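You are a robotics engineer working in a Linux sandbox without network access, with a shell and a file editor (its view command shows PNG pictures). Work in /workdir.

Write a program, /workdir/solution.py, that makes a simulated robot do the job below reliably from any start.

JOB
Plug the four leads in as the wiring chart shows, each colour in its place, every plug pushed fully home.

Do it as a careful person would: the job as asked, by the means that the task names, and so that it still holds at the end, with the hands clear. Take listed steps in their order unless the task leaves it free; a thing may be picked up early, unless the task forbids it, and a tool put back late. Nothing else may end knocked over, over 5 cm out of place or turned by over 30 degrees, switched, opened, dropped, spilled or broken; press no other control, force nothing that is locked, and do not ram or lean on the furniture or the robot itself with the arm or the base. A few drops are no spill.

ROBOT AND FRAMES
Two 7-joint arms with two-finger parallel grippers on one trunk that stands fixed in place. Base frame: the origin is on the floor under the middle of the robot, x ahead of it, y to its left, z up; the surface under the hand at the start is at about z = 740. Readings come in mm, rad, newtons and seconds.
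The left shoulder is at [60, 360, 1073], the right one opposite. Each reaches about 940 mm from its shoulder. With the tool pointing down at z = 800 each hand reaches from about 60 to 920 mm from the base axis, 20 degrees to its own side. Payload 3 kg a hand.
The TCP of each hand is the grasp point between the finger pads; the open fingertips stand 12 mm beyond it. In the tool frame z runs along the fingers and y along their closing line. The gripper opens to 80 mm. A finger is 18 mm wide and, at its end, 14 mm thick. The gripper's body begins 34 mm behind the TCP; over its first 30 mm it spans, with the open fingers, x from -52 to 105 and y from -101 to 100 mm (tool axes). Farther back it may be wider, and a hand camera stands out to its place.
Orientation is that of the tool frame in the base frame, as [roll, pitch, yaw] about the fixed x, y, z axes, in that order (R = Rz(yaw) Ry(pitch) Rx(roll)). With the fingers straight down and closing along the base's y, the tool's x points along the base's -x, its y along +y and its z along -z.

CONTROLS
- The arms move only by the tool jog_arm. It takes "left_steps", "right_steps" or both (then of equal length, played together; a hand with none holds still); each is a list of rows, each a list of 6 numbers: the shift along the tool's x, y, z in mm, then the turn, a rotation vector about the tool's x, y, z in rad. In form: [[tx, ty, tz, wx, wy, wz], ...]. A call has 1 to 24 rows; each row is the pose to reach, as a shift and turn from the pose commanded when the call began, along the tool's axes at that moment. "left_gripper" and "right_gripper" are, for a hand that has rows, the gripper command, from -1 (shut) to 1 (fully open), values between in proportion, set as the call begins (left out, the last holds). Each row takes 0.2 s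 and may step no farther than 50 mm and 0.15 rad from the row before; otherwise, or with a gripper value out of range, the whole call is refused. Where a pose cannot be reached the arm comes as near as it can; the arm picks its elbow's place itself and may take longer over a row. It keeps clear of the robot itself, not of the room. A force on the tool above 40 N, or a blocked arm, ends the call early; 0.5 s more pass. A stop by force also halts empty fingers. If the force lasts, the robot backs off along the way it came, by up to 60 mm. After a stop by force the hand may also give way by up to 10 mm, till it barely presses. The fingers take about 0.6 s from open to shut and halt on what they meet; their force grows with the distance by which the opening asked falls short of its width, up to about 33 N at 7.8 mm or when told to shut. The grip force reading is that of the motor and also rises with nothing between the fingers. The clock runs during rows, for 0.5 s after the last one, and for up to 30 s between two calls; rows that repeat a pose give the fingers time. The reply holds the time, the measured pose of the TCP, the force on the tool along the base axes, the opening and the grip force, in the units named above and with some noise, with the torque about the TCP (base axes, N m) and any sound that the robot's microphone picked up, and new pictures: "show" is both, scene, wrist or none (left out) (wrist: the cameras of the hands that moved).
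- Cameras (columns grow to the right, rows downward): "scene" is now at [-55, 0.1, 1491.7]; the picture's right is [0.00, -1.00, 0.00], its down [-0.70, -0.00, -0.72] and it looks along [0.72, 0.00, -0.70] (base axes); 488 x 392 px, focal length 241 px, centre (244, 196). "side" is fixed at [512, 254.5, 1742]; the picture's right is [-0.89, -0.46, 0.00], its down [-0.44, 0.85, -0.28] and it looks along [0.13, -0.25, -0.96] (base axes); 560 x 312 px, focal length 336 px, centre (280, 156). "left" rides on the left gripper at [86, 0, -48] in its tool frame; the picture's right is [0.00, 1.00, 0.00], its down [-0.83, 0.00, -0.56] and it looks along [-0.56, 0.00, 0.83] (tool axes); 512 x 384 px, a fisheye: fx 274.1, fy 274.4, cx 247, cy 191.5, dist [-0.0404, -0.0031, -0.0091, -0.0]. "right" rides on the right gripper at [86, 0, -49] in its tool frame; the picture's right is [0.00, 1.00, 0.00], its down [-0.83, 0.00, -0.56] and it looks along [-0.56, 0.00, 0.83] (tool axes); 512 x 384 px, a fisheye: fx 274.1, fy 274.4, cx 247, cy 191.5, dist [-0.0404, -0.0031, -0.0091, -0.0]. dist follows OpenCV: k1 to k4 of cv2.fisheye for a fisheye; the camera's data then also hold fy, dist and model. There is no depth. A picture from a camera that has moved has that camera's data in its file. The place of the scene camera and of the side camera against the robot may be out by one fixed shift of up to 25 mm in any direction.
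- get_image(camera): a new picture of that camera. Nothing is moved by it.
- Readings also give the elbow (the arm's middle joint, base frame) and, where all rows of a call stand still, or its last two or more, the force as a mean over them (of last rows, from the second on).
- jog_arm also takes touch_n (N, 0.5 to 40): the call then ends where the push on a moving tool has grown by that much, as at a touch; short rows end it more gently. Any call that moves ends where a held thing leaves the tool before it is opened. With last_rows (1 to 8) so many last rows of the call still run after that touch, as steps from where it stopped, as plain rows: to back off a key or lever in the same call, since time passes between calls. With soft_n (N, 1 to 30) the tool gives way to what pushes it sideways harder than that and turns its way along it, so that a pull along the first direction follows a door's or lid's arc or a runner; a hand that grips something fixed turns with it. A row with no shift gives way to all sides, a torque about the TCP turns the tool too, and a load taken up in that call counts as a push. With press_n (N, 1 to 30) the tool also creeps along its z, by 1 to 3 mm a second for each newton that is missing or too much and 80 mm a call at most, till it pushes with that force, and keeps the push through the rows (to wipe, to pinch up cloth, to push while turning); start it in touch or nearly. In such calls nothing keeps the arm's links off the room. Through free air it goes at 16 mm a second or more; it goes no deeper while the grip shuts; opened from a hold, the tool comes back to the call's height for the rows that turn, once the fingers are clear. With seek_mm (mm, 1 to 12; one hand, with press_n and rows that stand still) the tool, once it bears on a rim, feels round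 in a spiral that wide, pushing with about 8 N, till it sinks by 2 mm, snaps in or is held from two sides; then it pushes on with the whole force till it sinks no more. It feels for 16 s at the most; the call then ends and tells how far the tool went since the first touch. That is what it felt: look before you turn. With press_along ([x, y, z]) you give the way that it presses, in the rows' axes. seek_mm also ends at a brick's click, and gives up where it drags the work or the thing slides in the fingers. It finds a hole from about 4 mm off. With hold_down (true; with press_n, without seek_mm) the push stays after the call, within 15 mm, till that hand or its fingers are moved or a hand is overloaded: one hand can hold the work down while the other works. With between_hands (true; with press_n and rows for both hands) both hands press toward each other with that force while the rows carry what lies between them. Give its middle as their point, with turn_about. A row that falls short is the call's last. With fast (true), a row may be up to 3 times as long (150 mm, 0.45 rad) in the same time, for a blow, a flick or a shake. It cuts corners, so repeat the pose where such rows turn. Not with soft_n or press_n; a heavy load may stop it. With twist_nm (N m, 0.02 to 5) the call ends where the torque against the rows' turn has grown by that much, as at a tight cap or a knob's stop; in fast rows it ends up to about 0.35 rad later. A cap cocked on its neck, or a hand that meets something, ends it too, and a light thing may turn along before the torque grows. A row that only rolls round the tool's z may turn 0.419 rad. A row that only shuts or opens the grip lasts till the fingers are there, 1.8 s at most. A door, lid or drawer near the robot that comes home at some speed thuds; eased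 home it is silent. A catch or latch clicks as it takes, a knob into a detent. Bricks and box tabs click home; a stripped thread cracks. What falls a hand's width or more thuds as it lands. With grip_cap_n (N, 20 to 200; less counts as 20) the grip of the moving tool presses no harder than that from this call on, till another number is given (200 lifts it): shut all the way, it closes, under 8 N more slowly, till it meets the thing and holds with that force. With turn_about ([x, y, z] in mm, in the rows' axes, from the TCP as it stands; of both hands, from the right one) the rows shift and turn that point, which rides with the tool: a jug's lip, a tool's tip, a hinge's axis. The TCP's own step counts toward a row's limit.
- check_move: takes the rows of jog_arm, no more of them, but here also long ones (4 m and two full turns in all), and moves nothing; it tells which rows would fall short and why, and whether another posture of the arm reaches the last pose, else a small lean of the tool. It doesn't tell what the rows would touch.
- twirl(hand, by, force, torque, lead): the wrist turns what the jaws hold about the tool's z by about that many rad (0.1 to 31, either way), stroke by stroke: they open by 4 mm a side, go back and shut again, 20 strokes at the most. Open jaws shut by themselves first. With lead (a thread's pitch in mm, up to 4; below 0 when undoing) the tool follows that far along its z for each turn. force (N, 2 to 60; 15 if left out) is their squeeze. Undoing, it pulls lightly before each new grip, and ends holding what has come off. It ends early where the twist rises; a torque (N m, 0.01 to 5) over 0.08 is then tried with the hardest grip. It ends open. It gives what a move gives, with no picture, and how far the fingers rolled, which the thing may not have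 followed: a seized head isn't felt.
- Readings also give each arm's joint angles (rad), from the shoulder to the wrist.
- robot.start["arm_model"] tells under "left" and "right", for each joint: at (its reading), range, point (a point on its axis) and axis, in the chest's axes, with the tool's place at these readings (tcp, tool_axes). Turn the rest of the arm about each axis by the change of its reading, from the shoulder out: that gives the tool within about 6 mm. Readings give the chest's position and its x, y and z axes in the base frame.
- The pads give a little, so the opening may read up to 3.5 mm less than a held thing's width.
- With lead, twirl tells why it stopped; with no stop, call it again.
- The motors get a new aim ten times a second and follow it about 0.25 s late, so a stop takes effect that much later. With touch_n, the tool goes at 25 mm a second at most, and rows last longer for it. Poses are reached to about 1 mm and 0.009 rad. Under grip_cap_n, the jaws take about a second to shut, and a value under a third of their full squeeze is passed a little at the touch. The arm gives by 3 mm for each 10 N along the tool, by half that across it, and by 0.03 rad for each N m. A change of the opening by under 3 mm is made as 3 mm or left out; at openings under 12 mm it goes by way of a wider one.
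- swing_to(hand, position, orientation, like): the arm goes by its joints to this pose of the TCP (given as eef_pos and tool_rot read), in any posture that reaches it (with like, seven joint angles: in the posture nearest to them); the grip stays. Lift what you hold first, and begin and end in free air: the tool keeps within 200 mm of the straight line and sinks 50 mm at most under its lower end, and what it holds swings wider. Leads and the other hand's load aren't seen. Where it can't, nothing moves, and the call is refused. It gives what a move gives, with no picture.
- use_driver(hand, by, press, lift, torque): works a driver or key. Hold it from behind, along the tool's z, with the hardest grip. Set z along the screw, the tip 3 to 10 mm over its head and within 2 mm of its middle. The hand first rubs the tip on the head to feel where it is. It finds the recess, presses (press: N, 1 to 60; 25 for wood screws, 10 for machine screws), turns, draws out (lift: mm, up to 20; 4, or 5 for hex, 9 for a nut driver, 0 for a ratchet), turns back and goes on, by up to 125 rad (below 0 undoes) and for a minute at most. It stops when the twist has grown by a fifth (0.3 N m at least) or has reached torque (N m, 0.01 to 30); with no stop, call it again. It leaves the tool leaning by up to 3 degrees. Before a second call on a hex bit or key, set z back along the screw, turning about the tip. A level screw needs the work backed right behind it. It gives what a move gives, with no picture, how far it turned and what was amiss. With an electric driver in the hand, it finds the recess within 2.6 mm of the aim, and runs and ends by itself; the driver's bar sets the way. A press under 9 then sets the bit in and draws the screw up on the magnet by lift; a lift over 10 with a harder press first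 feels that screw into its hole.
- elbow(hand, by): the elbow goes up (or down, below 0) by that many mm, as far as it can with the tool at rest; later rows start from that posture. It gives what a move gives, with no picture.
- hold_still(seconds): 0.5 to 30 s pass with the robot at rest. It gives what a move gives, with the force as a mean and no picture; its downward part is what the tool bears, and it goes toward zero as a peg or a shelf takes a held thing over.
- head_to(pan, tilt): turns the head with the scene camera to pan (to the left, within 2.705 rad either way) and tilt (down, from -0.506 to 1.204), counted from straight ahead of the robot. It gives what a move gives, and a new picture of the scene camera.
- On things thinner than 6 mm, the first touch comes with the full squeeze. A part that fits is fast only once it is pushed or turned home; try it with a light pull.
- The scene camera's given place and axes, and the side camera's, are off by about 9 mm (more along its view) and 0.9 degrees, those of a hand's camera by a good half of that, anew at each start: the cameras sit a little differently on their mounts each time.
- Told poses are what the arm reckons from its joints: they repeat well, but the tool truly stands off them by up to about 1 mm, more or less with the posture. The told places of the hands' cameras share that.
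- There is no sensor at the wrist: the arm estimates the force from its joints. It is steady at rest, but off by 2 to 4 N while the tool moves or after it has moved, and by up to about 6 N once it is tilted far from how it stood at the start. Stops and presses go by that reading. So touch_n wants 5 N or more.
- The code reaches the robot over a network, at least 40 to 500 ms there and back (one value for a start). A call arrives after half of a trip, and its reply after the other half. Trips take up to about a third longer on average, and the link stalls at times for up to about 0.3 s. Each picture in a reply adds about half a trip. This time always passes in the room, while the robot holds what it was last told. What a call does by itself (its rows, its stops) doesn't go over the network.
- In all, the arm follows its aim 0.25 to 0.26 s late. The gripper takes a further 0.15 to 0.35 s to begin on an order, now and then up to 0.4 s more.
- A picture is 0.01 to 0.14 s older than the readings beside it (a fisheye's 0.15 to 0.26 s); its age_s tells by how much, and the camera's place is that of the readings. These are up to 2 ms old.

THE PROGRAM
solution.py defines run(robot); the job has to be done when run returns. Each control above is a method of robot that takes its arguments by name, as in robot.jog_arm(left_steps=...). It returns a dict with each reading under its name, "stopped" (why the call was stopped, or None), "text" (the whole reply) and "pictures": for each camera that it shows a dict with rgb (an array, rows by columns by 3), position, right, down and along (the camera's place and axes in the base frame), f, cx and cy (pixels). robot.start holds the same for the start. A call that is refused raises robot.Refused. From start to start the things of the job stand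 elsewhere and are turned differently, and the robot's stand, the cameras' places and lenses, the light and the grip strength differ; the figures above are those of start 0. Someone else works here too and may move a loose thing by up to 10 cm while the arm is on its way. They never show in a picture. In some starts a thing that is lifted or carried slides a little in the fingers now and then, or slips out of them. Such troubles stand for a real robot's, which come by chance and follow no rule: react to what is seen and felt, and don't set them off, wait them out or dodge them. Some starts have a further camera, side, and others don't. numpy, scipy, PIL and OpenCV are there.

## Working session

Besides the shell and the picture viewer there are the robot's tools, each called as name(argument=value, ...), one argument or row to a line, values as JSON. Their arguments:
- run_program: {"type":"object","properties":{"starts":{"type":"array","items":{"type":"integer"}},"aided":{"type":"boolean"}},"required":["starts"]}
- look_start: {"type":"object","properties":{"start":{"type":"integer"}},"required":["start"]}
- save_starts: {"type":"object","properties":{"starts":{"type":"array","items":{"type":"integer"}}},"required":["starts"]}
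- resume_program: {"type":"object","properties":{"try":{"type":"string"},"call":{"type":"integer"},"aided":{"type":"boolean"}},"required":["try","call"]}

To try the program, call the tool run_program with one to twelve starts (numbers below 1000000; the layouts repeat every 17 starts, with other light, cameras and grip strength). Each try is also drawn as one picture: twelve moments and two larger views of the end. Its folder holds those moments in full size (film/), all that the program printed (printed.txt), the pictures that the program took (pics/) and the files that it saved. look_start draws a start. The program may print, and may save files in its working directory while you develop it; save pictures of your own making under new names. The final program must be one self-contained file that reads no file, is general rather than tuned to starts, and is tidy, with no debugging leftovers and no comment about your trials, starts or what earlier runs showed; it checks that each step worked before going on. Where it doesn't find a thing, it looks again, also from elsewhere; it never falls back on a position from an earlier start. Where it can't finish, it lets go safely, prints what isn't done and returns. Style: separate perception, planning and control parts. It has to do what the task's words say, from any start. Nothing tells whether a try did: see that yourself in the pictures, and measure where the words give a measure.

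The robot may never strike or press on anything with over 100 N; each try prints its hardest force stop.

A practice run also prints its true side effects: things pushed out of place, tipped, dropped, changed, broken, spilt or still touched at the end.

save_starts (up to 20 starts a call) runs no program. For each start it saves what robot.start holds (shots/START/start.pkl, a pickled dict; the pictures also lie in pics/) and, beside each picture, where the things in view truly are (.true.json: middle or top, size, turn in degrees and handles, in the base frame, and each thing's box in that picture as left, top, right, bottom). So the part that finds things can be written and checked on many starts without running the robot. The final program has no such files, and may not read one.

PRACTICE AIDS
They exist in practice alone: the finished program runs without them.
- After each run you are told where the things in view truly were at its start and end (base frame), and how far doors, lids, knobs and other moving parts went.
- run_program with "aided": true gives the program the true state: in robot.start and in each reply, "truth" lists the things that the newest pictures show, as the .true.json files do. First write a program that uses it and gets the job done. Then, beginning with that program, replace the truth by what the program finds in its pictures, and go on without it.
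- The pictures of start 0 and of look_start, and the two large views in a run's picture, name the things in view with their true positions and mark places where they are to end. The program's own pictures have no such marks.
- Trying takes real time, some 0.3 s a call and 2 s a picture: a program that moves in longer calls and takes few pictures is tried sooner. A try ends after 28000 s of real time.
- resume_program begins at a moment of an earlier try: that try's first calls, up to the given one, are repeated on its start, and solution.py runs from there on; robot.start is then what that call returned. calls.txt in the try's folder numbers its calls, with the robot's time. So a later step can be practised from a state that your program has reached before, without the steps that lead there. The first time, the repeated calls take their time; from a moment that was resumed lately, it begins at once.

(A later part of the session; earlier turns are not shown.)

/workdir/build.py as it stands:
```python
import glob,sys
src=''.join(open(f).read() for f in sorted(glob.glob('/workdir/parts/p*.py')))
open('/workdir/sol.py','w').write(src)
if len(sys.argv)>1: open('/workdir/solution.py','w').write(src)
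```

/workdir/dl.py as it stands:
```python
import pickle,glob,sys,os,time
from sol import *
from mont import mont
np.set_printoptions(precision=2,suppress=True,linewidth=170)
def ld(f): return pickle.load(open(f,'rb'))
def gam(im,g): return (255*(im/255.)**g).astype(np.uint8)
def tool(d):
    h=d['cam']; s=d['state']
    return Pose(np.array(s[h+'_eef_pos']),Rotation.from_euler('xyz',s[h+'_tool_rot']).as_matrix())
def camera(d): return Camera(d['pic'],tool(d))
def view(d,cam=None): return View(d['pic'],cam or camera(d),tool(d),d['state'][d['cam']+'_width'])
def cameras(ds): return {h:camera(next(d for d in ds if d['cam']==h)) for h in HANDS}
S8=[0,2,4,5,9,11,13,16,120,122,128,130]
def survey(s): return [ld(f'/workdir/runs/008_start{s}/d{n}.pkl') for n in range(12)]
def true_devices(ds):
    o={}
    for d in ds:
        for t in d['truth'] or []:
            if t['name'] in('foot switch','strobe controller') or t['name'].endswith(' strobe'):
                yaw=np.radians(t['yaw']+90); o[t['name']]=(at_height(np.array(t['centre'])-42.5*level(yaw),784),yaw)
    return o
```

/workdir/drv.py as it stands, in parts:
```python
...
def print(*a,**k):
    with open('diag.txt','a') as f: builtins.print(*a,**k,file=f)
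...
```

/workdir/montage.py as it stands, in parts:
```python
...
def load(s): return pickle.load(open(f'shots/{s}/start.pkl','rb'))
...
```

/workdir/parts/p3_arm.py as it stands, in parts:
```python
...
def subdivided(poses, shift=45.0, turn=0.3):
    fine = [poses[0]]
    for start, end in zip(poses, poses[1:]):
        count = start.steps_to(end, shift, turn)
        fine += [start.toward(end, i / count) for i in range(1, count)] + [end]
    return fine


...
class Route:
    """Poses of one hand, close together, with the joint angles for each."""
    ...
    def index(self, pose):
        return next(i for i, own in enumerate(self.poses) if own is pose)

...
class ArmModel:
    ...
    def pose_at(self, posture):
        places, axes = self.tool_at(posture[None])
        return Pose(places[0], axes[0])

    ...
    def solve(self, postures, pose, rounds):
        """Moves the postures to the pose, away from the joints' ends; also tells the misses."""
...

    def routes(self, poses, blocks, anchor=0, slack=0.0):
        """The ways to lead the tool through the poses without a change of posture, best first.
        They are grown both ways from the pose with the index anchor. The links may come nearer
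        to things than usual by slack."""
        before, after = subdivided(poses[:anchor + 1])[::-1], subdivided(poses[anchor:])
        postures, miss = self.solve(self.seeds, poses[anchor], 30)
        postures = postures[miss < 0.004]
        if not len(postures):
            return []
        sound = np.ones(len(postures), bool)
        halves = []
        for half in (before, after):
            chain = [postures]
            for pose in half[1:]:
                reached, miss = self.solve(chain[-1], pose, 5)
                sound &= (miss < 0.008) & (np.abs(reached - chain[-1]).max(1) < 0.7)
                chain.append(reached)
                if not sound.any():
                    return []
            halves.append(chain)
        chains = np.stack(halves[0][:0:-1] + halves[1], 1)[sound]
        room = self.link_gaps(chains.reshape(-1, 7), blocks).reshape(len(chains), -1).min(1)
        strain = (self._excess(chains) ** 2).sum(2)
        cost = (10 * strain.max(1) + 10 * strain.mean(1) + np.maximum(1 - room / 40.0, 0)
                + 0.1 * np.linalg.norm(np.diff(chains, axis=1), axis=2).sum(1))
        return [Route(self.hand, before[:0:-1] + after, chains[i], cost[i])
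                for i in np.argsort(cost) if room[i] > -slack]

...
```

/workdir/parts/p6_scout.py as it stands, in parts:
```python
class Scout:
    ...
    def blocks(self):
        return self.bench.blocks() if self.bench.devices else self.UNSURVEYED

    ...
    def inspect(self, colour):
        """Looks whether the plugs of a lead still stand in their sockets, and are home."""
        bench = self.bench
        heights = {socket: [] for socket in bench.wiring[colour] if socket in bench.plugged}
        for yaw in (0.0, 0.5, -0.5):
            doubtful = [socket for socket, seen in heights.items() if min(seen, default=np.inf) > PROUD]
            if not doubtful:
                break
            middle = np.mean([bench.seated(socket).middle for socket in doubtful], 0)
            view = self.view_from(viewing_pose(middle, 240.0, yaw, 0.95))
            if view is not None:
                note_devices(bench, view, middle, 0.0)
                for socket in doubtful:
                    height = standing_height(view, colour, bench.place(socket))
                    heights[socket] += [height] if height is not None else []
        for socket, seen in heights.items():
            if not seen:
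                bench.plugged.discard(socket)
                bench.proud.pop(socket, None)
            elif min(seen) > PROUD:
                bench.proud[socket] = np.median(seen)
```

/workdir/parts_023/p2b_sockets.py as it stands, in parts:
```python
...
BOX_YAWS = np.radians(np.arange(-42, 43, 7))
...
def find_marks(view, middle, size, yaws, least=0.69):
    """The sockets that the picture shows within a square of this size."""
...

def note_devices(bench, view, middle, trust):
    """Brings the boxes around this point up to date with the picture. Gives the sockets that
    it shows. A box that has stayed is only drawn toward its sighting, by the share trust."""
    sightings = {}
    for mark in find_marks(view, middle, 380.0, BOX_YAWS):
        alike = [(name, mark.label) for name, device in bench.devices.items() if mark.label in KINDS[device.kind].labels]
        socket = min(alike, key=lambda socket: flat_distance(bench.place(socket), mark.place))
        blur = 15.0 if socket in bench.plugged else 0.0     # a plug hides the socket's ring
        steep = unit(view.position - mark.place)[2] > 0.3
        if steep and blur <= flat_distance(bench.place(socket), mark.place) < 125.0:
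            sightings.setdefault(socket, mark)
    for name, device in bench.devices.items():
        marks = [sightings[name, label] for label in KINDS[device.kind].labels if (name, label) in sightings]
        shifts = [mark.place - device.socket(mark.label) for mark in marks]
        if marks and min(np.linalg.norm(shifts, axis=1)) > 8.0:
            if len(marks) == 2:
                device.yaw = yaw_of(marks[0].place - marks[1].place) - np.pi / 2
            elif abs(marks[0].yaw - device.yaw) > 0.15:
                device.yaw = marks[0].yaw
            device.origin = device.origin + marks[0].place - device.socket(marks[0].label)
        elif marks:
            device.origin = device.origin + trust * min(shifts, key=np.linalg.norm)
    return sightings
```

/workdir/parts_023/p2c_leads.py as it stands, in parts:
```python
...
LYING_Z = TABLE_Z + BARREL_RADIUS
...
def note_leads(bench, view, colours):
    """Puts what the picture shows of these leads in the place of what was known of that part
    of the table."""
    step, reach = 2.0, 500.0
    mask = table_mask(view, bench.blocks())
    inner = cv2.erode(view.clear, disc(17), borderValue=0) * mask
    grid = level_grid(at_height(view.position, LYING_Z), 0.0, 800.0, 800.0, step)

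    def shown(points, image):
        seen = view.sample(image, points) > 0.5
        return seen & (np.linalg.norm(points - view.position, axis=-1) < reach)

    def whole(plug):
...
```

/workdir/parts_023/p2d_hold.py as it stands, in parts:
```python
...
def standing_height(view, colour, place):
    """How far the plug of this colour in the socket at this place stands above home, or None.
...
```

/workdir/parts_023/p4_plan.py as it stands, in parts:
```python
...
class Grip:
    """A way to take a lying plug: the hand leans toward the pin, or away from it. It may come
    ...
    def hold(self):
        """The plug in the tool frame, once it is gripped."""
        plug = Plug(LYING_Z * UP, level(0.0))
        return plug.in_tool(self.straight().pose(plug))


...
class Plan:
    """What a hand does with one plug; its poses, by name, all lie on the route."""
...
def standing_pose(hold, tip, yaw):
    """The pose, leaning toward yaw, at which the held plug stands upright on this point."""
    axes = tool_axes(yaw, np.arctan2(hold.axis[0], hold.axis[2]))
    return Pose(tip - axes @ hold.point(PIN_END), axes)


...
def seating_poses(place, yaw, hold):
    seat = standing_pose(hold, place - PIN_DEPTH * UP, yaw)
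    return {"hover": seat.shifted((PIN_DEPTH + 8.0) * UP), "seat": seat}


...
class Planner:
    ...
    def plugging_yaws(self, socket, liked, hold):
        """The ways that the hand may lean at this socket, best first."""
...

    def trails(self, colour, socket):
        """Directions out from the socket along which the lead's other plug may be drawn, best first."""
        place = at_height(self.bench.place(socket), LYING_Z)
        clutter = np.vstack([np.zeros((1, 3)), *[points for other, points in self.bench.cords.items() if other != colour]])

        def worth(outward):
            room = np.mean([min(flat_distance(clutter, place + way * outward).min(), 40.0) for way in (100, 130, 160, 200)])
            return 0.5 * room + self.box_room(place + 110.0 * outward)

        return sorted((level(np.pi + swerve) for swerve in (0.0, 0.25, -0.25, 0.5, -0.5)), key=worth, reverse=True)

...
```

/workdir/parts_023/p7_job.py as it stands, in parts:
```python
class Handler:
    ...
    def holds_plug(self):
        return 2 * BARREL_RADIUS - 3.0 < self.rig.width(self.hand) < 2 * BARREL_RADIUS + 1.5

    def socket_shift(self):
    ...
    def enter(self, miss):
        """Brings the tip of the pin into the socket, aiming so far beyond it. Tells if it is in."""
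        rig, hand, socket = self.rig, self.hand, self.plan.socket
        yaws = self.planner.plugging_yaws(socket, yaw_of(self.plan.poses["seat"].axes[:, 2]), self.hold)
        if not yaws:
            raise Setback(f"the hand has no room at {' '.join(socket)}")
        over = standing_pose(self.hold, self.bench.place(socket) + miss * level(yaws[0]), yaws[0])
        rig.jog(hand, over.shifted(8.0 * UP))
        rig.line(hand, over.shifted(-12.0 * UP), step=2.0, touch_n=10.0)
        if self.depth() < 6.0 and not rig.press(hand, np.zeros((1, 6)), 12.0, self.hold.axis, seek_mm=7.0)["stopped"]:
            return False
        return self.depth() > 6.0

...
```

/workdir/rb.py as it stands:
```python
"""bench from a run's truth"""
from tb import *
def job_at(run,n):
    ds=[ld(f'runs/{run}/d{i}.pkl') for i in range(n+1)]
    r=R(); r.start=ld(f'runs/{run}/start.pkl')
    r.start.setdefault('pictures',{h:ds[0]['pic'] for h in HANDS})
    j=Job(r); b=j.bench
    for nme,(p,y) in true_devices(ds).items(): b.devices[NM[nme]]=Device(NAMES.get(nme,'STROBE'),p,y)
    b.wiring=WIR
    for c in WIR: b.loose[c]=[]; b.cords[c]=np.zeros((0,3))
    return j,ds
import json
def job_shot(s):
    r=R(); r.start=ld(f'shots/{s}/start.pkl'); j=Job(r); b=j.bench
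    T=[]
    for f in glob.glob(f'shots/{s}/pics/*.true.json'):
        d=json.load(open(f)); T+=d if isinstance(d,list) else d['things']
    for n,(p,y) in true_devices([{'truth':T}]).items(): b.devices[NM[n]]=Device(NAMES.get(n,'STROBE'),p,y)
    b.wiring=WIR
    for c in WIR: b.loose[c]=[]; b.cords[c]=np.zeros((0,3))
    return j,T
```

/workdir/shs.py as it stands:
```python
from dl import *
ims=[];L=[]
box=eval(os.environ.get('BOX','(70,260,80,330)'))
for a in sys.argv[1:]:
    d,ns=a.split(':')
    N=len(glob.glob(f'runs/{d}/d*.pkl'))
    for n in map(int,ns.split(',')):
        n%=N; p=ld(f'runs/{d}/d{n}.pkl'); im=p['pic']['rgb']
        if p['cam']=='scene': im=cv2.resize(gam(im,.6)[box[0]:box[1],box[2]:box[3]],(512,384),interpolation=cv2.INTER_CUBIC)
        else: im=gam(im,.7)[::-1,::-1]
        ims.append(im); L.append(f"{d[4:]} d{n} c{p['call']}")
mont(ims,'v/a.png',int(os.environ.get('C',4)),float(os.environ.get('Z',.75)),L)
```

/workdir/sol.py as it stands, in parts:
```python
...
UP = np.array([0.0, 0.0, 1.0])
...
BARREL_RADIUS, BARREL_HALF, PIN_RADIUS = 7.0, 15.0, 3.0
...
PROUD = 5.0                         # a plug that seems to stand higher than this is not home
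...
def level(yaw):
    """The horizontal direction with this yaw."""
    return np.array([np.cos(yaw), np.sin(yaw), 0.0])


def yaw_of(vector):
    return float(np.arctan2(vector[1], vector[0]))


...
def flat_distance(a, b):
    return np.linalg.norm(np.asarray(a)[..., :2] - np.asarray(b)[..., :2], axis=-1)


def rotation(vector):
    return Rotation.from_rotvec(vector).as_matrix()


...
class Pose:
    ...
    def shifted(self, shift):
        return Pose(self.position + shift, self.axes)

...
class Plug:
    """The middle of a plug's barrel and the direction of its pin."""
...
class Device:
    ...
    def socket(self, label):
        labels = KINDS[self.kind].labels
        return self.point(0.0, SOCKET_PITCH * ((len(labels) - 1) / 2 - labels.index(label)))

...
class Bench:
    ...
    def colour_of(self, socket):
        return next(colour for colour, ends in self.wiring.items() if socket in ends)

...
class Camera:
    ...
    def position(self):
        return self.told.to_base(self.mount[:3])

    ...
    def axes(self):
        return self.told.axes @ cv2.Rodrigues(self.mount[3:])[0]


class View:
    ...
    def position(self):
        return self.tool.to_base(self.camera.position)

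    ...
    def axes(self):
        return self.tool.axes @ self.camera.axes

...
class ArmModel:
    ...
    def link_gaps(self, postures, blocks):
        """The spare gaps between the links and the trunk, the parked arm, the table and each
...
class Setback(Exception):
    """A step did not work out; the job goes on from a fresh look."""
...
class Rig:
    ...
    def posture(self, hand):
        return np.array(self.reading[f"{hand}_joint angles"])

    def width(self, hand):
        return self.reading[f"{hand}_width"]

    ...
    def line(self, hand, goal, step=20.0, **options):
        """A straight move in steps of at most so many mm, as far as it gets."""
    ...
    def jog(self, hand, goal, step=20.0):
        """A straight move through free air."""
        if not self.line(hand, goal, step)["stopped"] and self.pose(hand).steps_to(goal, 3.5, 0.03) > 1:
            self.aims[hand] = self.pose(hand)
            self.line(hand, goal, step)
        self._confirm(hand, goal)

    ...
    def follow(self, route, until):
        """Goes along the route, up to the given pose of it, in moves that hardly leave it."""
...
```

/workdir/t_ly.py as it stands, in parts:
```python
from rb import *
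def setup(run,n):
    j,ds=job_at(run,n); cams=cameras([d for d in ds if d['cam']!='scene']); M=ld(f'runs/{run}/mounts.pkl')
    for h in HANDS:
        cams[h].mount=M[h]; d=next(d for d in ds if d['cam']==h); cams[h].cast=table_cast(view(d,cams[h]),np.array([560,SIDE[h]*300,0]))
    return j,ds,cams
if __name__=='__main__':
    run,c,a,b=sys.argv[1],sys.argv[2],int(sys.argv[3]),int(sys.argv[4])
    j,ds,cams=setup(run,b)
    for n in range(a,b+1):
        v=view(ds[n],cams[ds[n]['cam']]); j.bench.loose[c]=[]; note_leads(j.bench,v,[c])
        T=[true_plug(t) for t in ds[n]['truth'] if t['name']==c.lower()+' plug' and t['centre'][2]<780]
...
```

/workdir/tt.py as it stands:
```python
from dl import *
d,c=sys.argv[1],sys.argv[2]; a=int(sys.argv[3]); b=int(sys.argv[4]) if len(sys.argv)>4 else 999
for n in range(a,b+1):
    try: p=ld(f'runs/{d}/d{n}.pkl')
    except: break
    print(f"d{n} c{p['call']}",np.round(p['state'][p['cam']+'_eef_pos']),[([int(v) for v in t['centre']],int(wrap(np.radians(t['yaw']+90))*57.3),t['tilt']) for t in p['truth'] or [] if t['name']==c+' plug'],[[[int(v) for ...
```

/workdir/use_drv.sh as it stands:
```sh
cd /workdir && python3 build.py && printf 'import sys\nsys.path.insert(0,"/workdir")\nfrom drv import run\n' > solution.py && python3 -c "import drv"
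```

```bash
cd /workdir && sed -n '/^\[c299/,/^\[c362/p' runs/023_start9/diag.txt | cut -c1-200; grep -E "^(32[4-9]|3[34][0-9]|35[0-3]) " runs/023_start9/log.txt | sed 's/ q=\[[^]]*\]//' | cut -c1-330
```

```text
[c299 d61] RED lean 0.52 skew -0.25 ('CONTROL', 'OUT') left cost 2.2 yaw 0.15 daring 0.0 t 507.2
   aim [c310 d63] err along 2.1 across -0.6 up 0.0 yaw -1 tilt 90 rel [-113.   33.] dir -146
   sight [c322 d66] theta 63.1 true tilt 17 centre err [0.2 0.6 0.7] socket err [2. 0.] w 13.3
   enter calls 3 False depth 15.3
   sight [c333 d69] theta 65.7 true tilt 19 centre err [-0.6  0.3  1. ] socket err [ 2.1 -0.1] w 13.3
   enter calls 3 False depth -0.3
   sight [c344 d72] theta 66.4 true tilt 19 centre err [-0.7 -0.   1. ] socket err [ 2.2 -0. ] w 13.3
   enter calls 4 False depth -0.1
[c359 d72] Setback: the RED plug does not go into CONTROL OUT
[c362 d73] RED lean 0.52 skew -0.50 ('CONTROL', 'OUT') left cost 2.5 yaw 0.15 daring 0.0 t 632.2
324 jog_arm l t=547.0 p=[709.8, 275.2, 835.6] F=[-2.7, -0.9, -0.2] w=13.3  {'touch_n': 10.0} ["stopped in row 8 (left hand): the force on the tool changed by as much as was asked; the commanded pose now lies on the row's line, as far along as the tool got"]
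325 jog_arm l t=555.3 p=[710.3, 275.9, 821.3] F=[-3.4, -1.5, 5.0] w=13.3  {'press_n': 12.0, 'seek_mm': 7.0} ['left hand out of reach, approached as far as the arm can: row 1 (row 1: joint 5, 7 at its end (1 is at the shoulder); short by 0.0 mm and 0.0 rad)', 'the left tool went since the first touch: [0.0, 0.2, -14.0]']
326 jog_arm l t=556.2 p=[710.3, 275.9, 823.0] F=[-2.8, -2.0, -5.0] w=13.3   
327 jog_arm l t=559.0 p=[709.5, 276.6, 851.2] F=[-1.6, -0.5, -0.4] w=13.3  {'touch_n': 6.0} 
328 jog_arm l t=560.7 p=[652.3, 267.8, 916.0] F=[-0.9, -0.8, -0.9] w=13.3   
329 get_image left d67
330 swing_to l t=562.5 p=[662.2, 267.6, 894.2] F=[-2.0, -1.0, 1.4] w=13.3 dq=0.03  
331 get_image left d68
332 swing_to l t=564.1 p=[669.7, 268.3, 873.5] F=[-1.6, -0.6, 0.2] w=13.3 dq=0.03  
333 get_image left d69
334 jog_arm l t=566.5 p=[705.3, 277.7, 845.5] F=[-2.7, 0.4, 0.1] w=13.3   
335 jog_arm l t=569.0 p=[706.3, 274.8, 837.4] F=[-3.3, -0.7, -0.4] w=13.3  {'touch_n': 10.0} ["stopped in row 9 (left hand): the force on the tool changed by as much as was asked; the commanded pose now lies on the row's line, as far along as the tool got"]
336 jog_arm l t=581.8 p=[705.4, 273.5, 837.0] F=[-3.0, -0.6, 2.8] w=13.3  {'press_n': 12.0, 'seek_mm': 7.0} ['left hand out of reach, approached as far as the arm can: row 1 (row 1: joint 5, 7 at its end (1 is at the shoulder); short by 0.0 mm and 0.0 rad)']
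337 jog_arm l t=583.4 p=[705.9, 274.3, 840.3] F=[-1.8, -0.5, -0.1] w=13.3   
338 jog_arm l t=585.0 p=[705.1, 274.9, 851.0] F=[-3.0, -1.7, 0.3] w=13.3  {'touch_n': 6.0} 
339 jog_arm l t=587.5 p=[653.9, 268.3, 916.0] F=[-1.2, -0.2, -0.5] w=13.3   
340 get_image left d70
341 swing_to l t=589.1 p=[662.8, 268.0, 894.1] F=[-1.2, -0.3, -0.2] w=13.3 dq=0.04  
342 get_image left d71
343 swing_to l t=590.8 p=[670.9, 269.5, 873.5] F=[-1.9, -0.6, 0.4] w=13.3 dq=0.04  
344 get_image left d72
345 jog_arm l t=593.7 p=[712.6, 275.3, 847.1] F=[-1.7, -1.7, 0.7] w=13.3   ['left hand out of reach, approached as far as the arm can: row 4 (row 4: joint 5, 7 at its end (1 is at the shoulder); short by 4.0 mm and 0.035 rad)']
346 jog_arm l t=595.4 p=[713.3, 274.5, 848.1] F=[-1.7, -1.5, 0.7] w=13.3   ['left hand out of reach, approached as far as the arm can: row 1 (row 1: joint 5, 7 at its end (1 is at the shoulder); short by 3.0 mm and 0.035 rad)']
347 jog_arm l t=598.1 p=[712.9, 273.9, 837.0] F=[-2.3, -1.1, 1.4] w=13.3  {'touch_n': 10.0} ["stopped in row 10 (left hand): the force on the tool changed by as much as was asked; the commanded pose now lies on the row's line, as far along as the tool got"]
348 jog_arm l t=610.8 p=[714.0, 274.3, 836.8] F=[-2.0, -1.2, 3.4] w=13.3  {'press_n': 12.0, 'seek_mm': 7.0} ['left hand out of reach, approached as far as the arm can: row 1 (row 1: joint 5, 7 at its end (1 is at the shoulder); short by 0.0 mm and 0.0 rad)']
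349 jog_arm l t=612.5 p=[714.1, 274.6, 838.6] F=[-2.6, -1.1, 1.1] w=13.3   
350 jog_arm l t=614.0 p=[713.1, 274.6, 850.3] F=[-2.4, -1.0, -0.9] w=13.3  {'touch_n': 6.0} 
351 swing_to l t=616.5 p=[669.7, 269.3, 874.4] F=[-1.4, -1.6, -0.1] w=13.3 dq=0.04  
352 swing_to l t=618.0 p=[644.5, 255.2, 911.2] F=[-0.5, -0.1, -0.9] w=13.3 dq=0.06  
353 swing_to l t=619.7 p=[625.2, 233.0, 905.0] F=[0.7, -0.8, -0.7] w=13.3 dq=0.07  
```

```bash
cd /workdir && python3 tt.py 023_start13 yellow 55 63;  python3 tt.py 023_start13 yellow 2 12 | tail -3; python3 shs.py 023_start13:56,57,58,59,60,61
```

```text
d55 c274 [ 705. -238.  874.] [([595, 265, 747], -36, 90), ([526, 166, 747], -35, 90)] 
d56 c282 [ 690. -254.  838.] [([595, 265, 747], -36, 90), ([526, 166, 747], -35, 90)] 
d57 c290 [578. 284. 853.] [([595, 265, 747], -36, 90), ([526, 166, 747], -35, 90)] 
d58 c292 [610. 341. 888.] [([595, 265, 747], -36, 90), ([526, 166, 747], -35, 90)] 
d59 c294 [598. 244. 914.] [([595, 265, 747], -36, 90), ([526, 166, 747], -35, 90)] 
d60 c296 [512. 288. 888.] [([595, 265, 747], -36, 90), ([526, 166, 747], -35, 90)] 
d61 c298 [544. 346. 944.] [([595, 265, 747], -36, 90), ([526, 166, 747], -35, 90)] 
d62 c301 [498. 186. 848.] [([595, 265, 747], -36, 90), ([526, 166, 747], -35, 90)] 
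d63 c303 [502. 250. 882.] [([595, 265, 747], -36, 90), ([526, 166, 747], -35, 90)] 
d10 c32 [ 657.  104. 1133.] [([595, 265, 747], -35, 90), ([526, 166, 747], -35, 90)] 
d11 c34 [ 753.  194. 1050.] [([595, 265, 747], -35, 90), ([526, 166, 747], -35, 90)] 
d12 c36 [570. 457. 853.] [([595, 265, 747], -35, 90), ([526, 166, 747], -35, 90)] 
```

View /workdir/v/a.png

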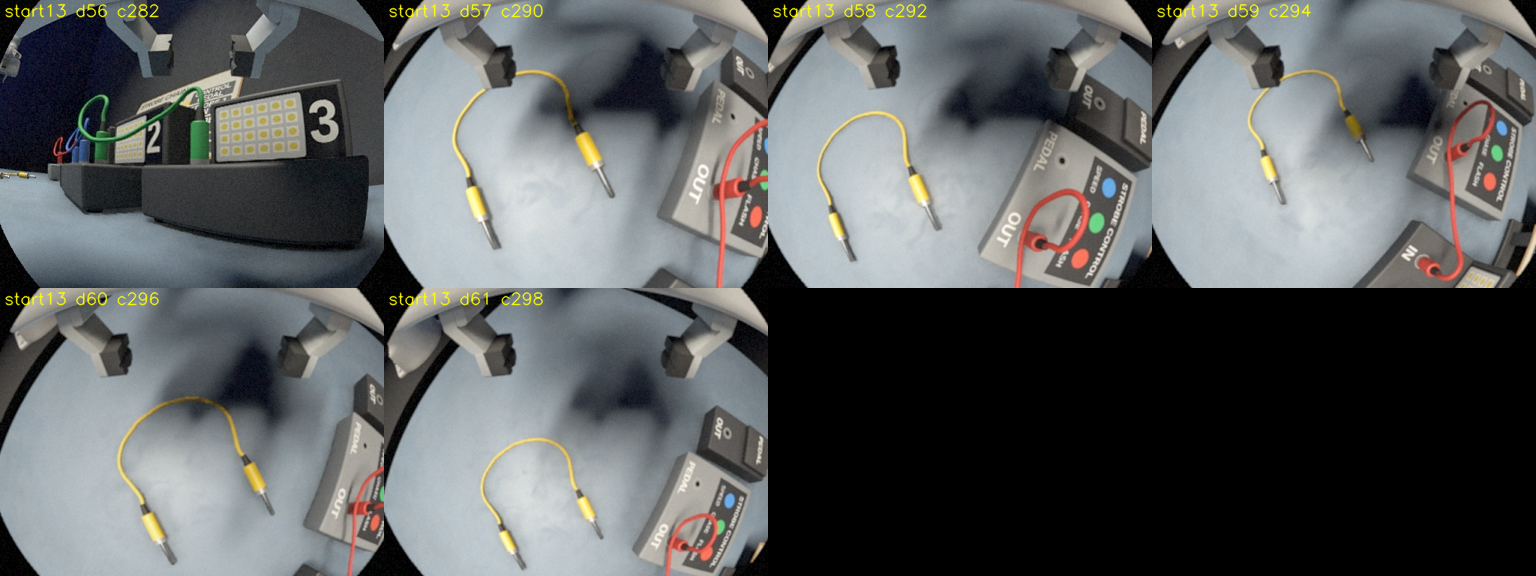

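```bash
cd /workdir && python3 t_ly.py 023_start13 YELLOW 56 63;  python3 t_ly.py 023_start13 YELLOW 0 10; grep -E "^(322|323|324) " runs/023_start9/log.txt | cut -c1-200;  grep -E "^(321|325|334|345) " runs/023_start9/log.txt | cut -c1-200
```

```text
56 right eye [ 625. -311.  781.] [] true [(array([586.1, 271.5, 747. ]), -36), (array([517. , 172.3, 747. ]), -35)]
57 left eye [606. 225. 928.] [(array([583.9, 273.3, 747. ]), -36), (array([514.7, 173.8, 747. ]), -33)] true [(array([586.1, 271.5, 747. ]), -36), (array([517. , 172.3, 747. ]), -35)]
58 left eye [637. 282. 963.] [(array([516.5, 176.1, 747. ]), -32), (array([584.3, 273. , 747. ]), -35)] true [(array([586.1, 271.5, 747. ]), -36), (array([517. , 172.3, 747. ]), -35)]
59 left eye [626. 185. 988.] [(array([583.9, 273.5, 747. ]), -37), (array([514.9, 174. , 747. ]), -33)] true [(array([586.1, 271.5, 747. ]), -36), (array([517. , 172.3, 747. ]), -35)]
60 left eye [539. 229. 963.] [(array([586. , 271.7, 747. ]), -37), (array([516.6, 172.7, 747. ]), -36)] true [(array([586.1, 271.5, 747. ]), -36), (array([517. , 172.3, 747. ]), -35)]
61 left eye [ 571.  287. 1019.] [(array([516.2, 172.5, 747. ]), -36), (array([585.5, 271.3, 747. ]), -36)] true [(array([586.1, 271.5, 747. ]), -36), (array([517. , 172.3, 747. ]), -35)]
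62 left eye [514. 169. 945.] [(array([516.1, 173.6, 747. ]), -35)] true [(array([586.1, 271.5, 747. ]), -36), (array([517. , 172.3, 747. ]), -35)]
63 left eye [518. 234. 979.] [(array([586.1, 272.2, 747. ]), -35), (array([517.1, 172.8, 747. ]), -35)] true [(array([586.1, 271.5, 747. ]), -36), (array([517. , 172.3, 747. ]), -35)]
0 right eye [ 542. -299. 1162.] [] true [(array([586. , 271.3, 747. ]), -35), (array([517. , 172.3, 747. ]), -35)]
1 right eye [ 591. -243. 1070.] [] true [(array([586. , 271.3, 747. ]), -35), (array([517. , 172.3, 747. ]), -35)]
2 right eye [ 700. -201. 1090.] [] true [(array([586. , 271.3, 747. ]), -35), (array([517. , 172.3, 747. ]), -35)]
3 right eye [ 581. -220. 1018.] [(array([514. , 173.8, 747. ]), -49)] true [(array([586. , 271.3, 747. ]), -35), (array([517. , 172.3, 747. ]), -35)]
4 right eye [ 543.  -48. 1162.] [(array([514.5, 172.3, 747. ]), -38)] true [(array([586. , 271.3, 747. ]), -35), (array([517. , 172.3, 747. ]), -35)]
5 left eye [ 548.  303. 1160.] [(array([584.1, 271.2, 747. ]), -34), (array([515.7, 172.6, 747. ]), -35)] true [(array([586. , 271.3, 747. ]), -35), (array([517. , 172.3, 747. ]), -35)]
6 left eye [ 595.  248. 1070.] [(array([582.9, 271.8, 747. ]), -34)] true [(array([586. , 271.3, 747. ]), -35), (array([517. , 172.3, 747. ]), -35)]
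7 left eye [ 696.  196. 1086.] [(array([582.7, 274.8, 747. ]), -35), (array([514.1, 175.9, 747. ]), -33)] true [(array([586. , 271.3, 747. ]), -35), (array([517. , 172.3, 747. ]), -35)]
8 left eye [ 588.  220. 1018.] [] true [(array([586. , 271.3, 747. ]), -35), (array([517. , 172.3, 747. ]), -35)]
9 left eye [ 548.   54. 1159.] [(array([582.8, 273.2, 747. ]), -36), (array([514.1, 174. , 747. ]), -35)] true [(array([586. , 271.3, 747. ]), -35), (array([517. , 172.3, 747. ]), -35)]
10 left eye [ 559.  108. 1148.] [] true [(array([586. , 271.3, 747. ]), -35), (array([517. , 172.3, 747. ]), -35)]
322 get_image left d66
323 jog_arm l t=544.6 p=[710.6, 275.7, 844.5] F=[-2.9, -1.1, 0.6] w=13.3 q=[-1.05  1.23  1.15  2.12 -2.85  0.85  1.88]   
324 jog_arm l t=547.0 p=[709.8, 275.2, 835.6] F=[-2.7, -0.9, -0.2] w=13.3 q=[-0.94  1.07  1.04  2.1  -2.85  0.8   2.07]  {'touch_n': 10.0} ["stopped in row 8 (left hand): the force on the tool changed
321 swing_to l t=542.6 p=[669.9, 268.9, 873.9] F=[-2.0, -1.2, -0.2] w=13.3 q=[-1.08  1.09  1.27  2.22 -2.26  0.93  1.69] dq=0.05  
325 jog_arm l t=555.3 p=[710.3, 275.9, 821.3] F=[-3.4, -1.5, 5.0] w=13.3 q=[-0.92  1.09  1.02  2.08 -2.86  0.8   2.07]  {'press_n': 12.0, 'seek_mm': 7.0} ['left hand out of reach, approached as far as
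334 jog_arm l t=566.5 p=[705.3, 277.7, 845.5] F=[-2.7, 0.4, 0.1] w=13.3 q=[-0.97  1.06  1.07  2.13 -2.86  0.83  2.08]   
345 jog_arm l t=593.7 p=[712.6, 275.3, 847.1] F=[-1.7, -1.7, 0.7] w=13.3 q=[-0.95  1.06  1.07  2.11 -2.86  0.83  2.07]   ['left hand out of reach, approached as far as the arm can: row 4 (row 4: joint
```

```bash
cd /workdir && cat > mv2.py <<'E'
"""unexplained moves of untouched leads / boxes"""
import pickle,numpy as np,sys,glob,re,os
np.set_printoptions(precision=0,suppress=True)
for run in sorted(glob.glob('runs/0[12]*')):
    if not os.path.exists(run+'/diag.txt'): continue
    first={}
    for l in open(run+'/diag.txt'):
        m=re.match(r'\[c(\d+) d\d+\] (YELLOW|RED|BLUE|GREEN) ',l)
        if m: first.setdefault(m[2].lower(),int(m[1])+12)
    last={}
    for i in range(len(glob.glob(f'{run}/d*.pkl'))):
        d=pickle.load(open(f'{run}/d{i}.pkl','rb'))
        for c in ('yellow','red','blue','green'):
            P=[t['centre'] for t in d['truth'] or [] if t['name']==c+' plug']
            if len(P)==2 and d['call']<=first.get(c,999):
                P=np.array(P)
                if c in last and np.abs(P-last[c][1]).max()>12: print(run,c,f'd{last[c][0]}..d{i} c{d["call"]} first {first.get(c)}',(P-last[c][1]).tolist())
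                last[c]=i,P
E
python3 mv2.py | head -40
```

```text
runs/021_start3 green d29..d30 c126 first 152 [[3.0, -13.0, 0.0], [4.0, -6.0, 0.0]]
runs/022_start4 red d16..d17 c72 first 282 [[6.0, -13.0, 0.0], [0.0, 0.0, 0.0]]
runs/023_start2 yellow d31..d32 c146 first 218 [[3.0, -29.0, 0.0], [0.0, 1.0, 0.0]]
runs/023_start2 yellow d35..d36 c174 first 218 [[2.0, -14.0, 0.0], [1.0, 0.0, 0.0]]
```

```bash
cd /workdir && python3 - <<'E'
def sub(p,a,b,n=1):
    s=open(p).read(); assert s.count(a)>=1,(p,a); open(p,'w').write(s.replace(a,b))
sub('parts/p2c_leads.py','''    step, reach = 2.0, 500.0
''','''    step, reach = 2.0, min(500.0, 2.0 * (view.position[2] - LYING_Z))
''')
sub('parts/p2b_sockets.py','''            if len(marks) == 2:
                device.yaw = yaw_of(marks[0].place - marks[1].place) - np.pi / 2
            elif abs(marks[0].yaw - device.yaw) > 0.15:
                device.yaw = marks[0].yaw
            device.origin = device.origin + marks[0].place - device.socket(marks[0].label)
''','''            move_device(device, marks)
''')
sub('parts/p2b_sockets.py','''def note_devices(''','''def move_device(device, marks):
    """Puts a box where these marks of it are, which come from left to right."""
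    if len(marks) == 2:
        device.yaw = yaw_of(marks[0].place - marks[1].place) - np.pi / 2
    elif abs(marks[0].yaw - device.yaw) > 0.1:
        device.yaw = marks[0].yaw
    device.origin = device.origin + marks[0].place - device.socket(marks[0].label)


def note_devices(''')
s=open('parts/p2d_hold.py').read()
s+='''

def seated_height(bench, view, socket):
    """The standing_height of the plug in this socket. Where none is seen, the box is looked for
    by its label with such a plug behind it, and is noted in its new place."""
    colour, place = bench.colour_of(socket), bench.place(socket)
    height = standing_height(view, colour, place)
    for mark in find_marks(view, place, 300.0, BOX_YAWS, least=0.55) if height is None else []:
        if mark.label == socket[1] and (height := standing_height(view, colour, mark.place)) is not None:
            move_device(bench.devices[socket[0]], [mark])
            break
    return height
'''
open('parts/p2d_hold.py','w').write(s)
sub('parts/p6_scout.py','height = standing_height(view, colour, bench.place(socket))','height = seated_height(bench, view, socket)')
sub('parts/p7_job.py','''        return 2 * BARREL_RADIUS - 3.0 < self.rig.width(self.hand) < 2 * BARREL_RADIUS + 1.5
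''','''        """A plug that is only to be laid elsewhere may sit askew between the fingers."""
        return -3.0 < self.rig.width(self.hand) - 2 * BARREL_RADIUS < (1.5 if self.plan.socket else 8.0)
''')
sub('parts/p3_arm.py','''    def routes(self, poses, blocks, anchor=0, slack=0.0):
        """The ways to lead the tool through the poses without a change of posture, best first.
        They are grown both ways from the pose with the index anchor. The links may come nearer
        to things than usual by slack."""
        before, after = subdivided(poses[:anchor + 1])[::-1], subdivided(poses[anchor:])
        postures, miss = self.solve(self.seeds, poses[anchor], 30)
''','''    def routes(self, poses, blocks, anchor=0, slack=0.0, like=None):
        """The ways to lead the tool through the poses without a change of posture, best first.
        They are grown both ways from the pose with the index anchor, in any posture or in one
        like the given. The links may come nearer to things than usual by slack."""
        before, after = subdivided(poses[:anchor + 1])[::-1], subdivided(poses[anchor:])
        postures, miss = self.solve(self.seeds if like is None else like[None], poses[anchor], 30)
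''')
sub('parts/p4_plan.py','''    def trails(self''','''    def entering(self, plan, hold, posture, miss):
        """A route from this posture on which the plug, as it sits in the fingers, comes down in
        its socket or so far beyond it; or None. Its last two poses are the seating_poses."""
        model, liked, rated = self.models[plan.hand], yaw_of(plan.poses["seat"].axes[:, 2]), []
        for yaw in self.plugging_yaws(plan.socket, liked, hold)[:7]:
            ending = seating_poses(self.bench.place(plan.socket) + miss * level(yaw), yaw, hold)
            routes = model.routes([model.pose_at(posture), *ending.values()], self.bench.blocks(plan.socket), 0, 20.0, posture)
            rated += [(route.cost + 4.0 * abs(yaw - liked), route) for route in routes]
        return min(rated, key=lambda pair: pair[0], default=(0.0, None))[1]

    def trails(self''')
sub('parts/p7_job.py','''        yaws = self.planner.plugging_yaws(socket, yaw_of(self.plan.poses["seat"].axes[:, 2]), self.hold)
        if not yaws:
            raise Setback(f"the hand has no room at {' '.join(socket)}")
        over = standing_pose(self.hold, self.bench.place(socket) + miss * level(yaws[0]), yaws[0])
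        rig.jog(hand, over.shifted(8.0 * UP))
        rig.line(hand, over.shifted(-12.0 * UP), step=2.0, touch_n=10.0)
''','''        route = self.planner.entering(self.plan, self.hold, rig.posture(hand), miss)
        if route is None:
            raise Setback(f"the hand has no room at {' '.join(socket)}")
        hover = route.poses[-2]
        rig.follow(route, hover)
        rig.line(hand, hover.shifted(-20.0 * UP), step=2.0, touch_n=10.0)
''')
E
python3 build.py; cat > t_en.py <<'E'
from t_ly import *
import re
j,ds,cams=setup('023_start9',66); b=j.bench; b.plugged={e for c in WIR for e in WIR[c]}-{('CONTROL','OUT')}
d=ds[66]; q=np.array(d['state']['left_joint angles'])
g=Grip(0.52); h=g.hold(); ax=rotation([0,0.06,0])@h.axis; hold=Plug(h.middle,ax); print(np.degrees(np.arctan2(ax[0],ax[2])))
sock=('CONTROL','OUT')
plan=Plan('RED',None,g,seating_poses(b.place(sock),0.15,h),sock,Route('left',[],None,0))
r=j.planner.entering(plan,hold,q,0.0)
print(q,r.cost,yaw_of(r.poses[-1].axes[:,2])); print(r.postures,[p.position for p in r.poses])
j,ds,cams=setup('023_start2',77); b=j.bench
b.devices['CONTROL'].origin-=[0,24,0]; b.devices['CONTROL'].yaw+=.12
for n in (71,72,73,74):
    o=b.devices['CONTROL'].origin.copy(),b.devices['CONTROL'].yaw
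    for s in (('CONTROL','PEDAL'),('CONTROL','OUT')):
        v=view(ds[n],cams[ds[n]['cam']]); print(n,s,seated_height(b,v,s),b.devices['CONTROL'].origin-o[0],b.devices['CONTROL'].yaw-o[1])
        b.devices['CONTROL'].origin,b.devices['CONTROL'].yaw=o[0].copy(),o[1]
E
python3 t_en.py
```

```text
63.643941423982135Traceback (most recent call last):
  File "/workdir/t_en.py", line 9, in <module>
    print(q,r.cost,yaw_of(r.poses[-1].axes[:,2])); print(r.postures,[p.position for p in r.poses])
            ^^^^^^
AttributeError: 'NoneType' object has no attribute 'cost'
```

```bash
cd /workdir && cat > t_en.py <<'E'
from t_ly import *
import re
j,ds,cams=setup('023_start9',66); b=j.bench; b.plugged={e for c in WIR for e in WIR[c]}-{('CONTROL','OUT')}
d=ds[66]; q=np.array(d['state']['left_joint angles']); m=j.rig.models['left']
for dth in (0,.06):
  g=Grip(0.52); h=g.hold(); ax=rotation([0,dth,0])@h.axis; hold=Plug(h.middle,ax); print(np.degrees(np.arctan2(ax[0],ax[2])))
  sock=('CONTROL','OUT')
  for yaw in j.planner.plugging_yaws(sock,.15,hold):
    e=seating_poses(b.place(sock),yaw,hold); P=subdivided([m.pose_at(q),*e.values()]); x=q[None]
    out=[]
    for p in P: x,miss=m.solve(x,p,30 if p is P[0] else 5); out.append(miss[0])
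    print(round(yaw,2),x[0],np.max(out).round(3),m.link_gaps(x,b.blocks(sock)).min().round())
E
python3 t_en.py
```

```text
60.206194653197194
-0.0 [-1.02  1.28  1.1   2.07 -2.78  0.83  1.86] 0.082 56.0
0.15 [-0.97  1.27  1.11  2.1  -2.78  1.01  1.93] 0.004 60.0
-0.15 [-1.07  1.36  1.12  2.02 -2.78  0.65  1.73] 0.137 45.0
-0.3 [-1.14  1.49  1.15  1.96 -2.78  0.48  1.48] 0.116 26.0
63.643941423982135
-0.0 [-1.    1.25  1.07  2.09 -2.78  0.86  1.96] 0.175 54.0
-0.15 [-1.09  1.4   1.12  2.04 -2.78  0.68  1.77] 0.248 38.0
0.15 [-0.95  1.24  1.08  2.11 -2.78  1.04  2.  ] 0.074 57.0
```

```bash
cd /workdir && python3 - <<'E'
def sub(p,a,b,n=1):
    s=open(p).read(); assert s.count(a)>=1,(p,a); open(p,'w').write(s.replace(a,b))
sub('parts/p3_arm.py','''        cost = (10 * strain.max(1) + 10 * strain.mean(1) + np.maximum(1 - room / 40.0, 0)
''','''        spare = np.minimum(chains[:, -1] - self.low, self.high - chains[:, -1]).min(1)
        cost = (10 * strain.max(1) + 10 * strain.mean(1) + np.maximum(1 - room / 40.0, 0) + np.maximum(5 - spare / 0.05, 0)
''')
s=open('parts/p4_plan.py').read()
a=s.index('    def entering'); b=s.index('    def trails')
s=s[:a]+'''    def entering(self, plan, hold, posture, miss):
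        """The plan's ending, from this posture on and for the plug as it sits in the fingers; or
        None. The pin is aimed so far beyond the socket."""
        model, liked, rated = self.models[plan.hand], yaw_of(plan.poses["seat"].axes[:, 2]), []
        for yaw in self.plugging_yaws(plan.socket, liked, hold)[:7]:
            poses = seating_poses(self.bench.place(plan.socket) + miss * level(yaw), yaw, hold)
            routes = model.routes([model.pose_at(posture), *poses.values()], self.bench.blocks(plan.socket), 0, 20.0, posture)
            rated += [(route.cost + 6.0 * abs(yaw - liked), replace(plan, poses=poses, route=route)) for route in routes]
        return min(rated, key=lambda pair: pair[0], default=(0.0, None))[1]

'''+s[b:]
open('parts/p4_plan.py','w').write(s)
sub('parts/p7_job.py','''        route = self.planner.entering(self.plan, self.hold, rig.posture(hand), miss)
        if route is None:
            raise Setback(f"the hand has no room at {' '.join(socket)}")
        hover = route.poses[-2]
        rig.follow(route, hover)
        rig.line(hand, hover.shifted(-20.0 * UP), step=2.0, touch_n=10.0)
''','''        ending = self.planner.entering(self.plan, self.hold, rig.posture(hand), miss)
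        if ending is None:
            raise Setback(f"the hand has no room at {' '.join(socket)}")
        rig.follow(ending.route, ending.poses["hover"])
        rig.line(hand, ending.poses["hover"].shifted(-20.0 * UP), step=2.0, touch_n=10.0)
''')
E
python3 build.py; cat > t_en.py <<'E'
from t_ly import *
j,ds,cams=setup('023_start2',77); b=j.bench
b.devices['CONTROL'].origin-=[0,24,0]; b.devices['CONTROL'].yaw+=.12
for n in (71,72,73,74):
    o=b.devices['CONTROL'].origin.copy(),b.devices['CONTROL'].yaw
    for s in (('CONTROL','PEDAL'),('CONTROL','OUT')):
        v=view(ds[n],cams[ds[n]['cam']]); print(n,s,seated_height(b,v,s),b.devices['CONTROL'].origin-o[0],b.devices['CONTROL'].yaw-o[1])
        b.devices['CONTROL'].origin,b.devices['CONTROL'].yaw=o[0].copy(),o[1]
E
python3 t_en.py; cat t_plan.py | head -30
```

```text
71 ('CONTROL', 'PEDAL') 2.59776179149128 [-1.06 26.98  0.  ] -0.15490658503988658
71 ('CONTROL', 'OUT') 29.535604596841495 [0. 0. 0.] 0.0
72 ('CONTROL', 'PEDAL') 3.5743095393060003 [-2.06 22.48  0.  ] -0.15490658503988658
72 ('CONTROL', 'OUT') 17.621718926235303 [0. 0. 0.] 0.0
73 ('CONTROL', 'PEDAL') 3.3899148206076006 [-1.06 26.73  0.  ] -0.15490658503988658
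73 ('CONTROL', 'OUT') 26.72563286268212 [0. 0. 0.] 0.0
74 ('CONTROL', 'PEDAL') 12.904404813183419 [0. 0. 0.] 0.0
74 ('CONTROL', 'OUT') 16.385656469431865 [0. 0. 0.] 0.0
from tb import *
for s in map(int,sys.argv[1:]):
    j=job_for(s); b=j.bench; P=Planner(b,j.rig.models); o=[]
    for c in ('GREEN','BLUE','YELLOW','RED'):
        t=time.time(); p=P.next_step(c,0)
        if p is None: o.append(f'{c[0]} NONE'); continue
        last=list(p.poses.values())[-1]
        o.append(f"{c[0]} {p.hand[0]} "+(f"{p.socket[0][:3]}{p.socket[0][-1]}{p.socket[1][0]}" if p.socket else 'MOVE')+f" c{p.route.cost:.1f} y{yaw_of(last.axes[:,2]):.2f} l{p.grip.lean:.2f} t{time.time()-t:.0f}")
    print(s,' | '.join(o),flush=True)
```

```bash
cd /workdir && python3 - <<'E'
s=open('parts/p2d_hold.py').read()
a=s.index('def seated_height')
s=s[:a]+'''def seated_height(bench, view, socket):
    """The standing_height of the plug in this socket. If it doesn't seem to be home, the box is
    looked for by its label with such a plug behind it, and is noted in its new place."""
    colour, place = bench.colour_of(socket), bench.place(socket)
    height = standing_height(view, colour, place)
    if height is None or height > PROUD:
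        for mark in find_marks(view, place, 300.0, BOX_YAWS, least=0.55):
            if mark.label == socket[1] and flat_distance(mark.place, place) > 8.0:
                there = standing_height(view, colour, mark.place)
                if there is not None and there < (height or np.inf):
                    move_device(bench.devices[socket[0]], [mark])
                    return there
    return height
'''
open('parts/p2d_hold.py','w').write(s)
E
python3 build.py; python3 t_en.py; bash use_drv.sh; (timeout 550 python3 t_plan.py 0 2 4 > /tmp/p1.txt &  timeout 550 python3 t_plan.py 5 9 11 >/tmp/p2.txt; wait; cat /tmp/p1.txt /tmp/p2.txt)
```

```text
71 ('CONTROL', 'PEDAL') 2.59776179149128 [-1.06 26.98  0.  ] -0.15490658503988658
71 ('CONTROL', 'OUT') 29.535604596841495 [0. 0. 0.] 0.0
72 ('CONTROL', 'PEDAL') 3.5743095393060003 [-2.06 22.48  0.  ] -0.15490658503988658
72 ('CONTROL', 'OUT') 17.621718926235303 [0. 0. 0.] 0.0
73 ('CONTROL', 'PEDAL') 3.3899148206076006 [-1.06 26.73  0.  ] -0.15490658503988658
73 ('CONTROL', 'OUT') 26.72563286268212 [0. 0. 0.] 0.0
74 ('CONTROL', 'PEDAL') 3.2334678864307307 [-2.2  21.65  0.  ] -0.15490658503988658
74 ('CONTROL', 'OUT') 16.385656469431865 [0. 0. 0.] 0.0
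0 G r STR2L c1.9 y0.60 l0.79 t1 | B l STR1L c2.2 y-0.60 l0.79 t0 | Y l PEDLO c0.8 y-0.60 l0.79 t1 | R r STR1I c1.7 y0.45 l0.79 t3
2 G r STR2L c3.0 y0.60 l0.79 t1 | B r STR1L c1.4 y0.45 l0.79 t0 | Y l PEDLO c1.4 y-0.60 l0.79 t0 | R r CONLO c2.0 y0.60 l0.79 t1
4 G r STR2L c3.0 y0.75 l0.79 t1 | B l STR2I c6.4 y-0.60 l0.79 t19 | Y r CONLP c3.8 y0.60 l0.79 t4 | R r MOVE c0.9 y-3.14 l-0.30 t34
5 G r STR2L c2.6 y0.30 l0.79 t0 | B l STR1L c3.8 y-0.60 l0.79 t0 | Y l PEDLO c1.7 y-0.60 l0.79 t0 | R r CONLO c1.4 y0.60 l0.79 t1
9 G l STR2L c1.0 y-0.60 l0.79 t0 | B l STR1L c3.2 y-0.60 l0.79 t1 | Y l PEDLO c3.2 y-0.60 l0.79 t1 | R r STR1I c1.9 y0.60 l0.79 t11
11 G r STR2L c3.7 y0.60 l0.79 t0 | B l STR1L c1.5 y-0.60 l0.79 t1 | Y l PEDLO c0.9 y-0.60 l0.79 t1 | R r STR1I c4.0 y0.60 l0.79 t2
```

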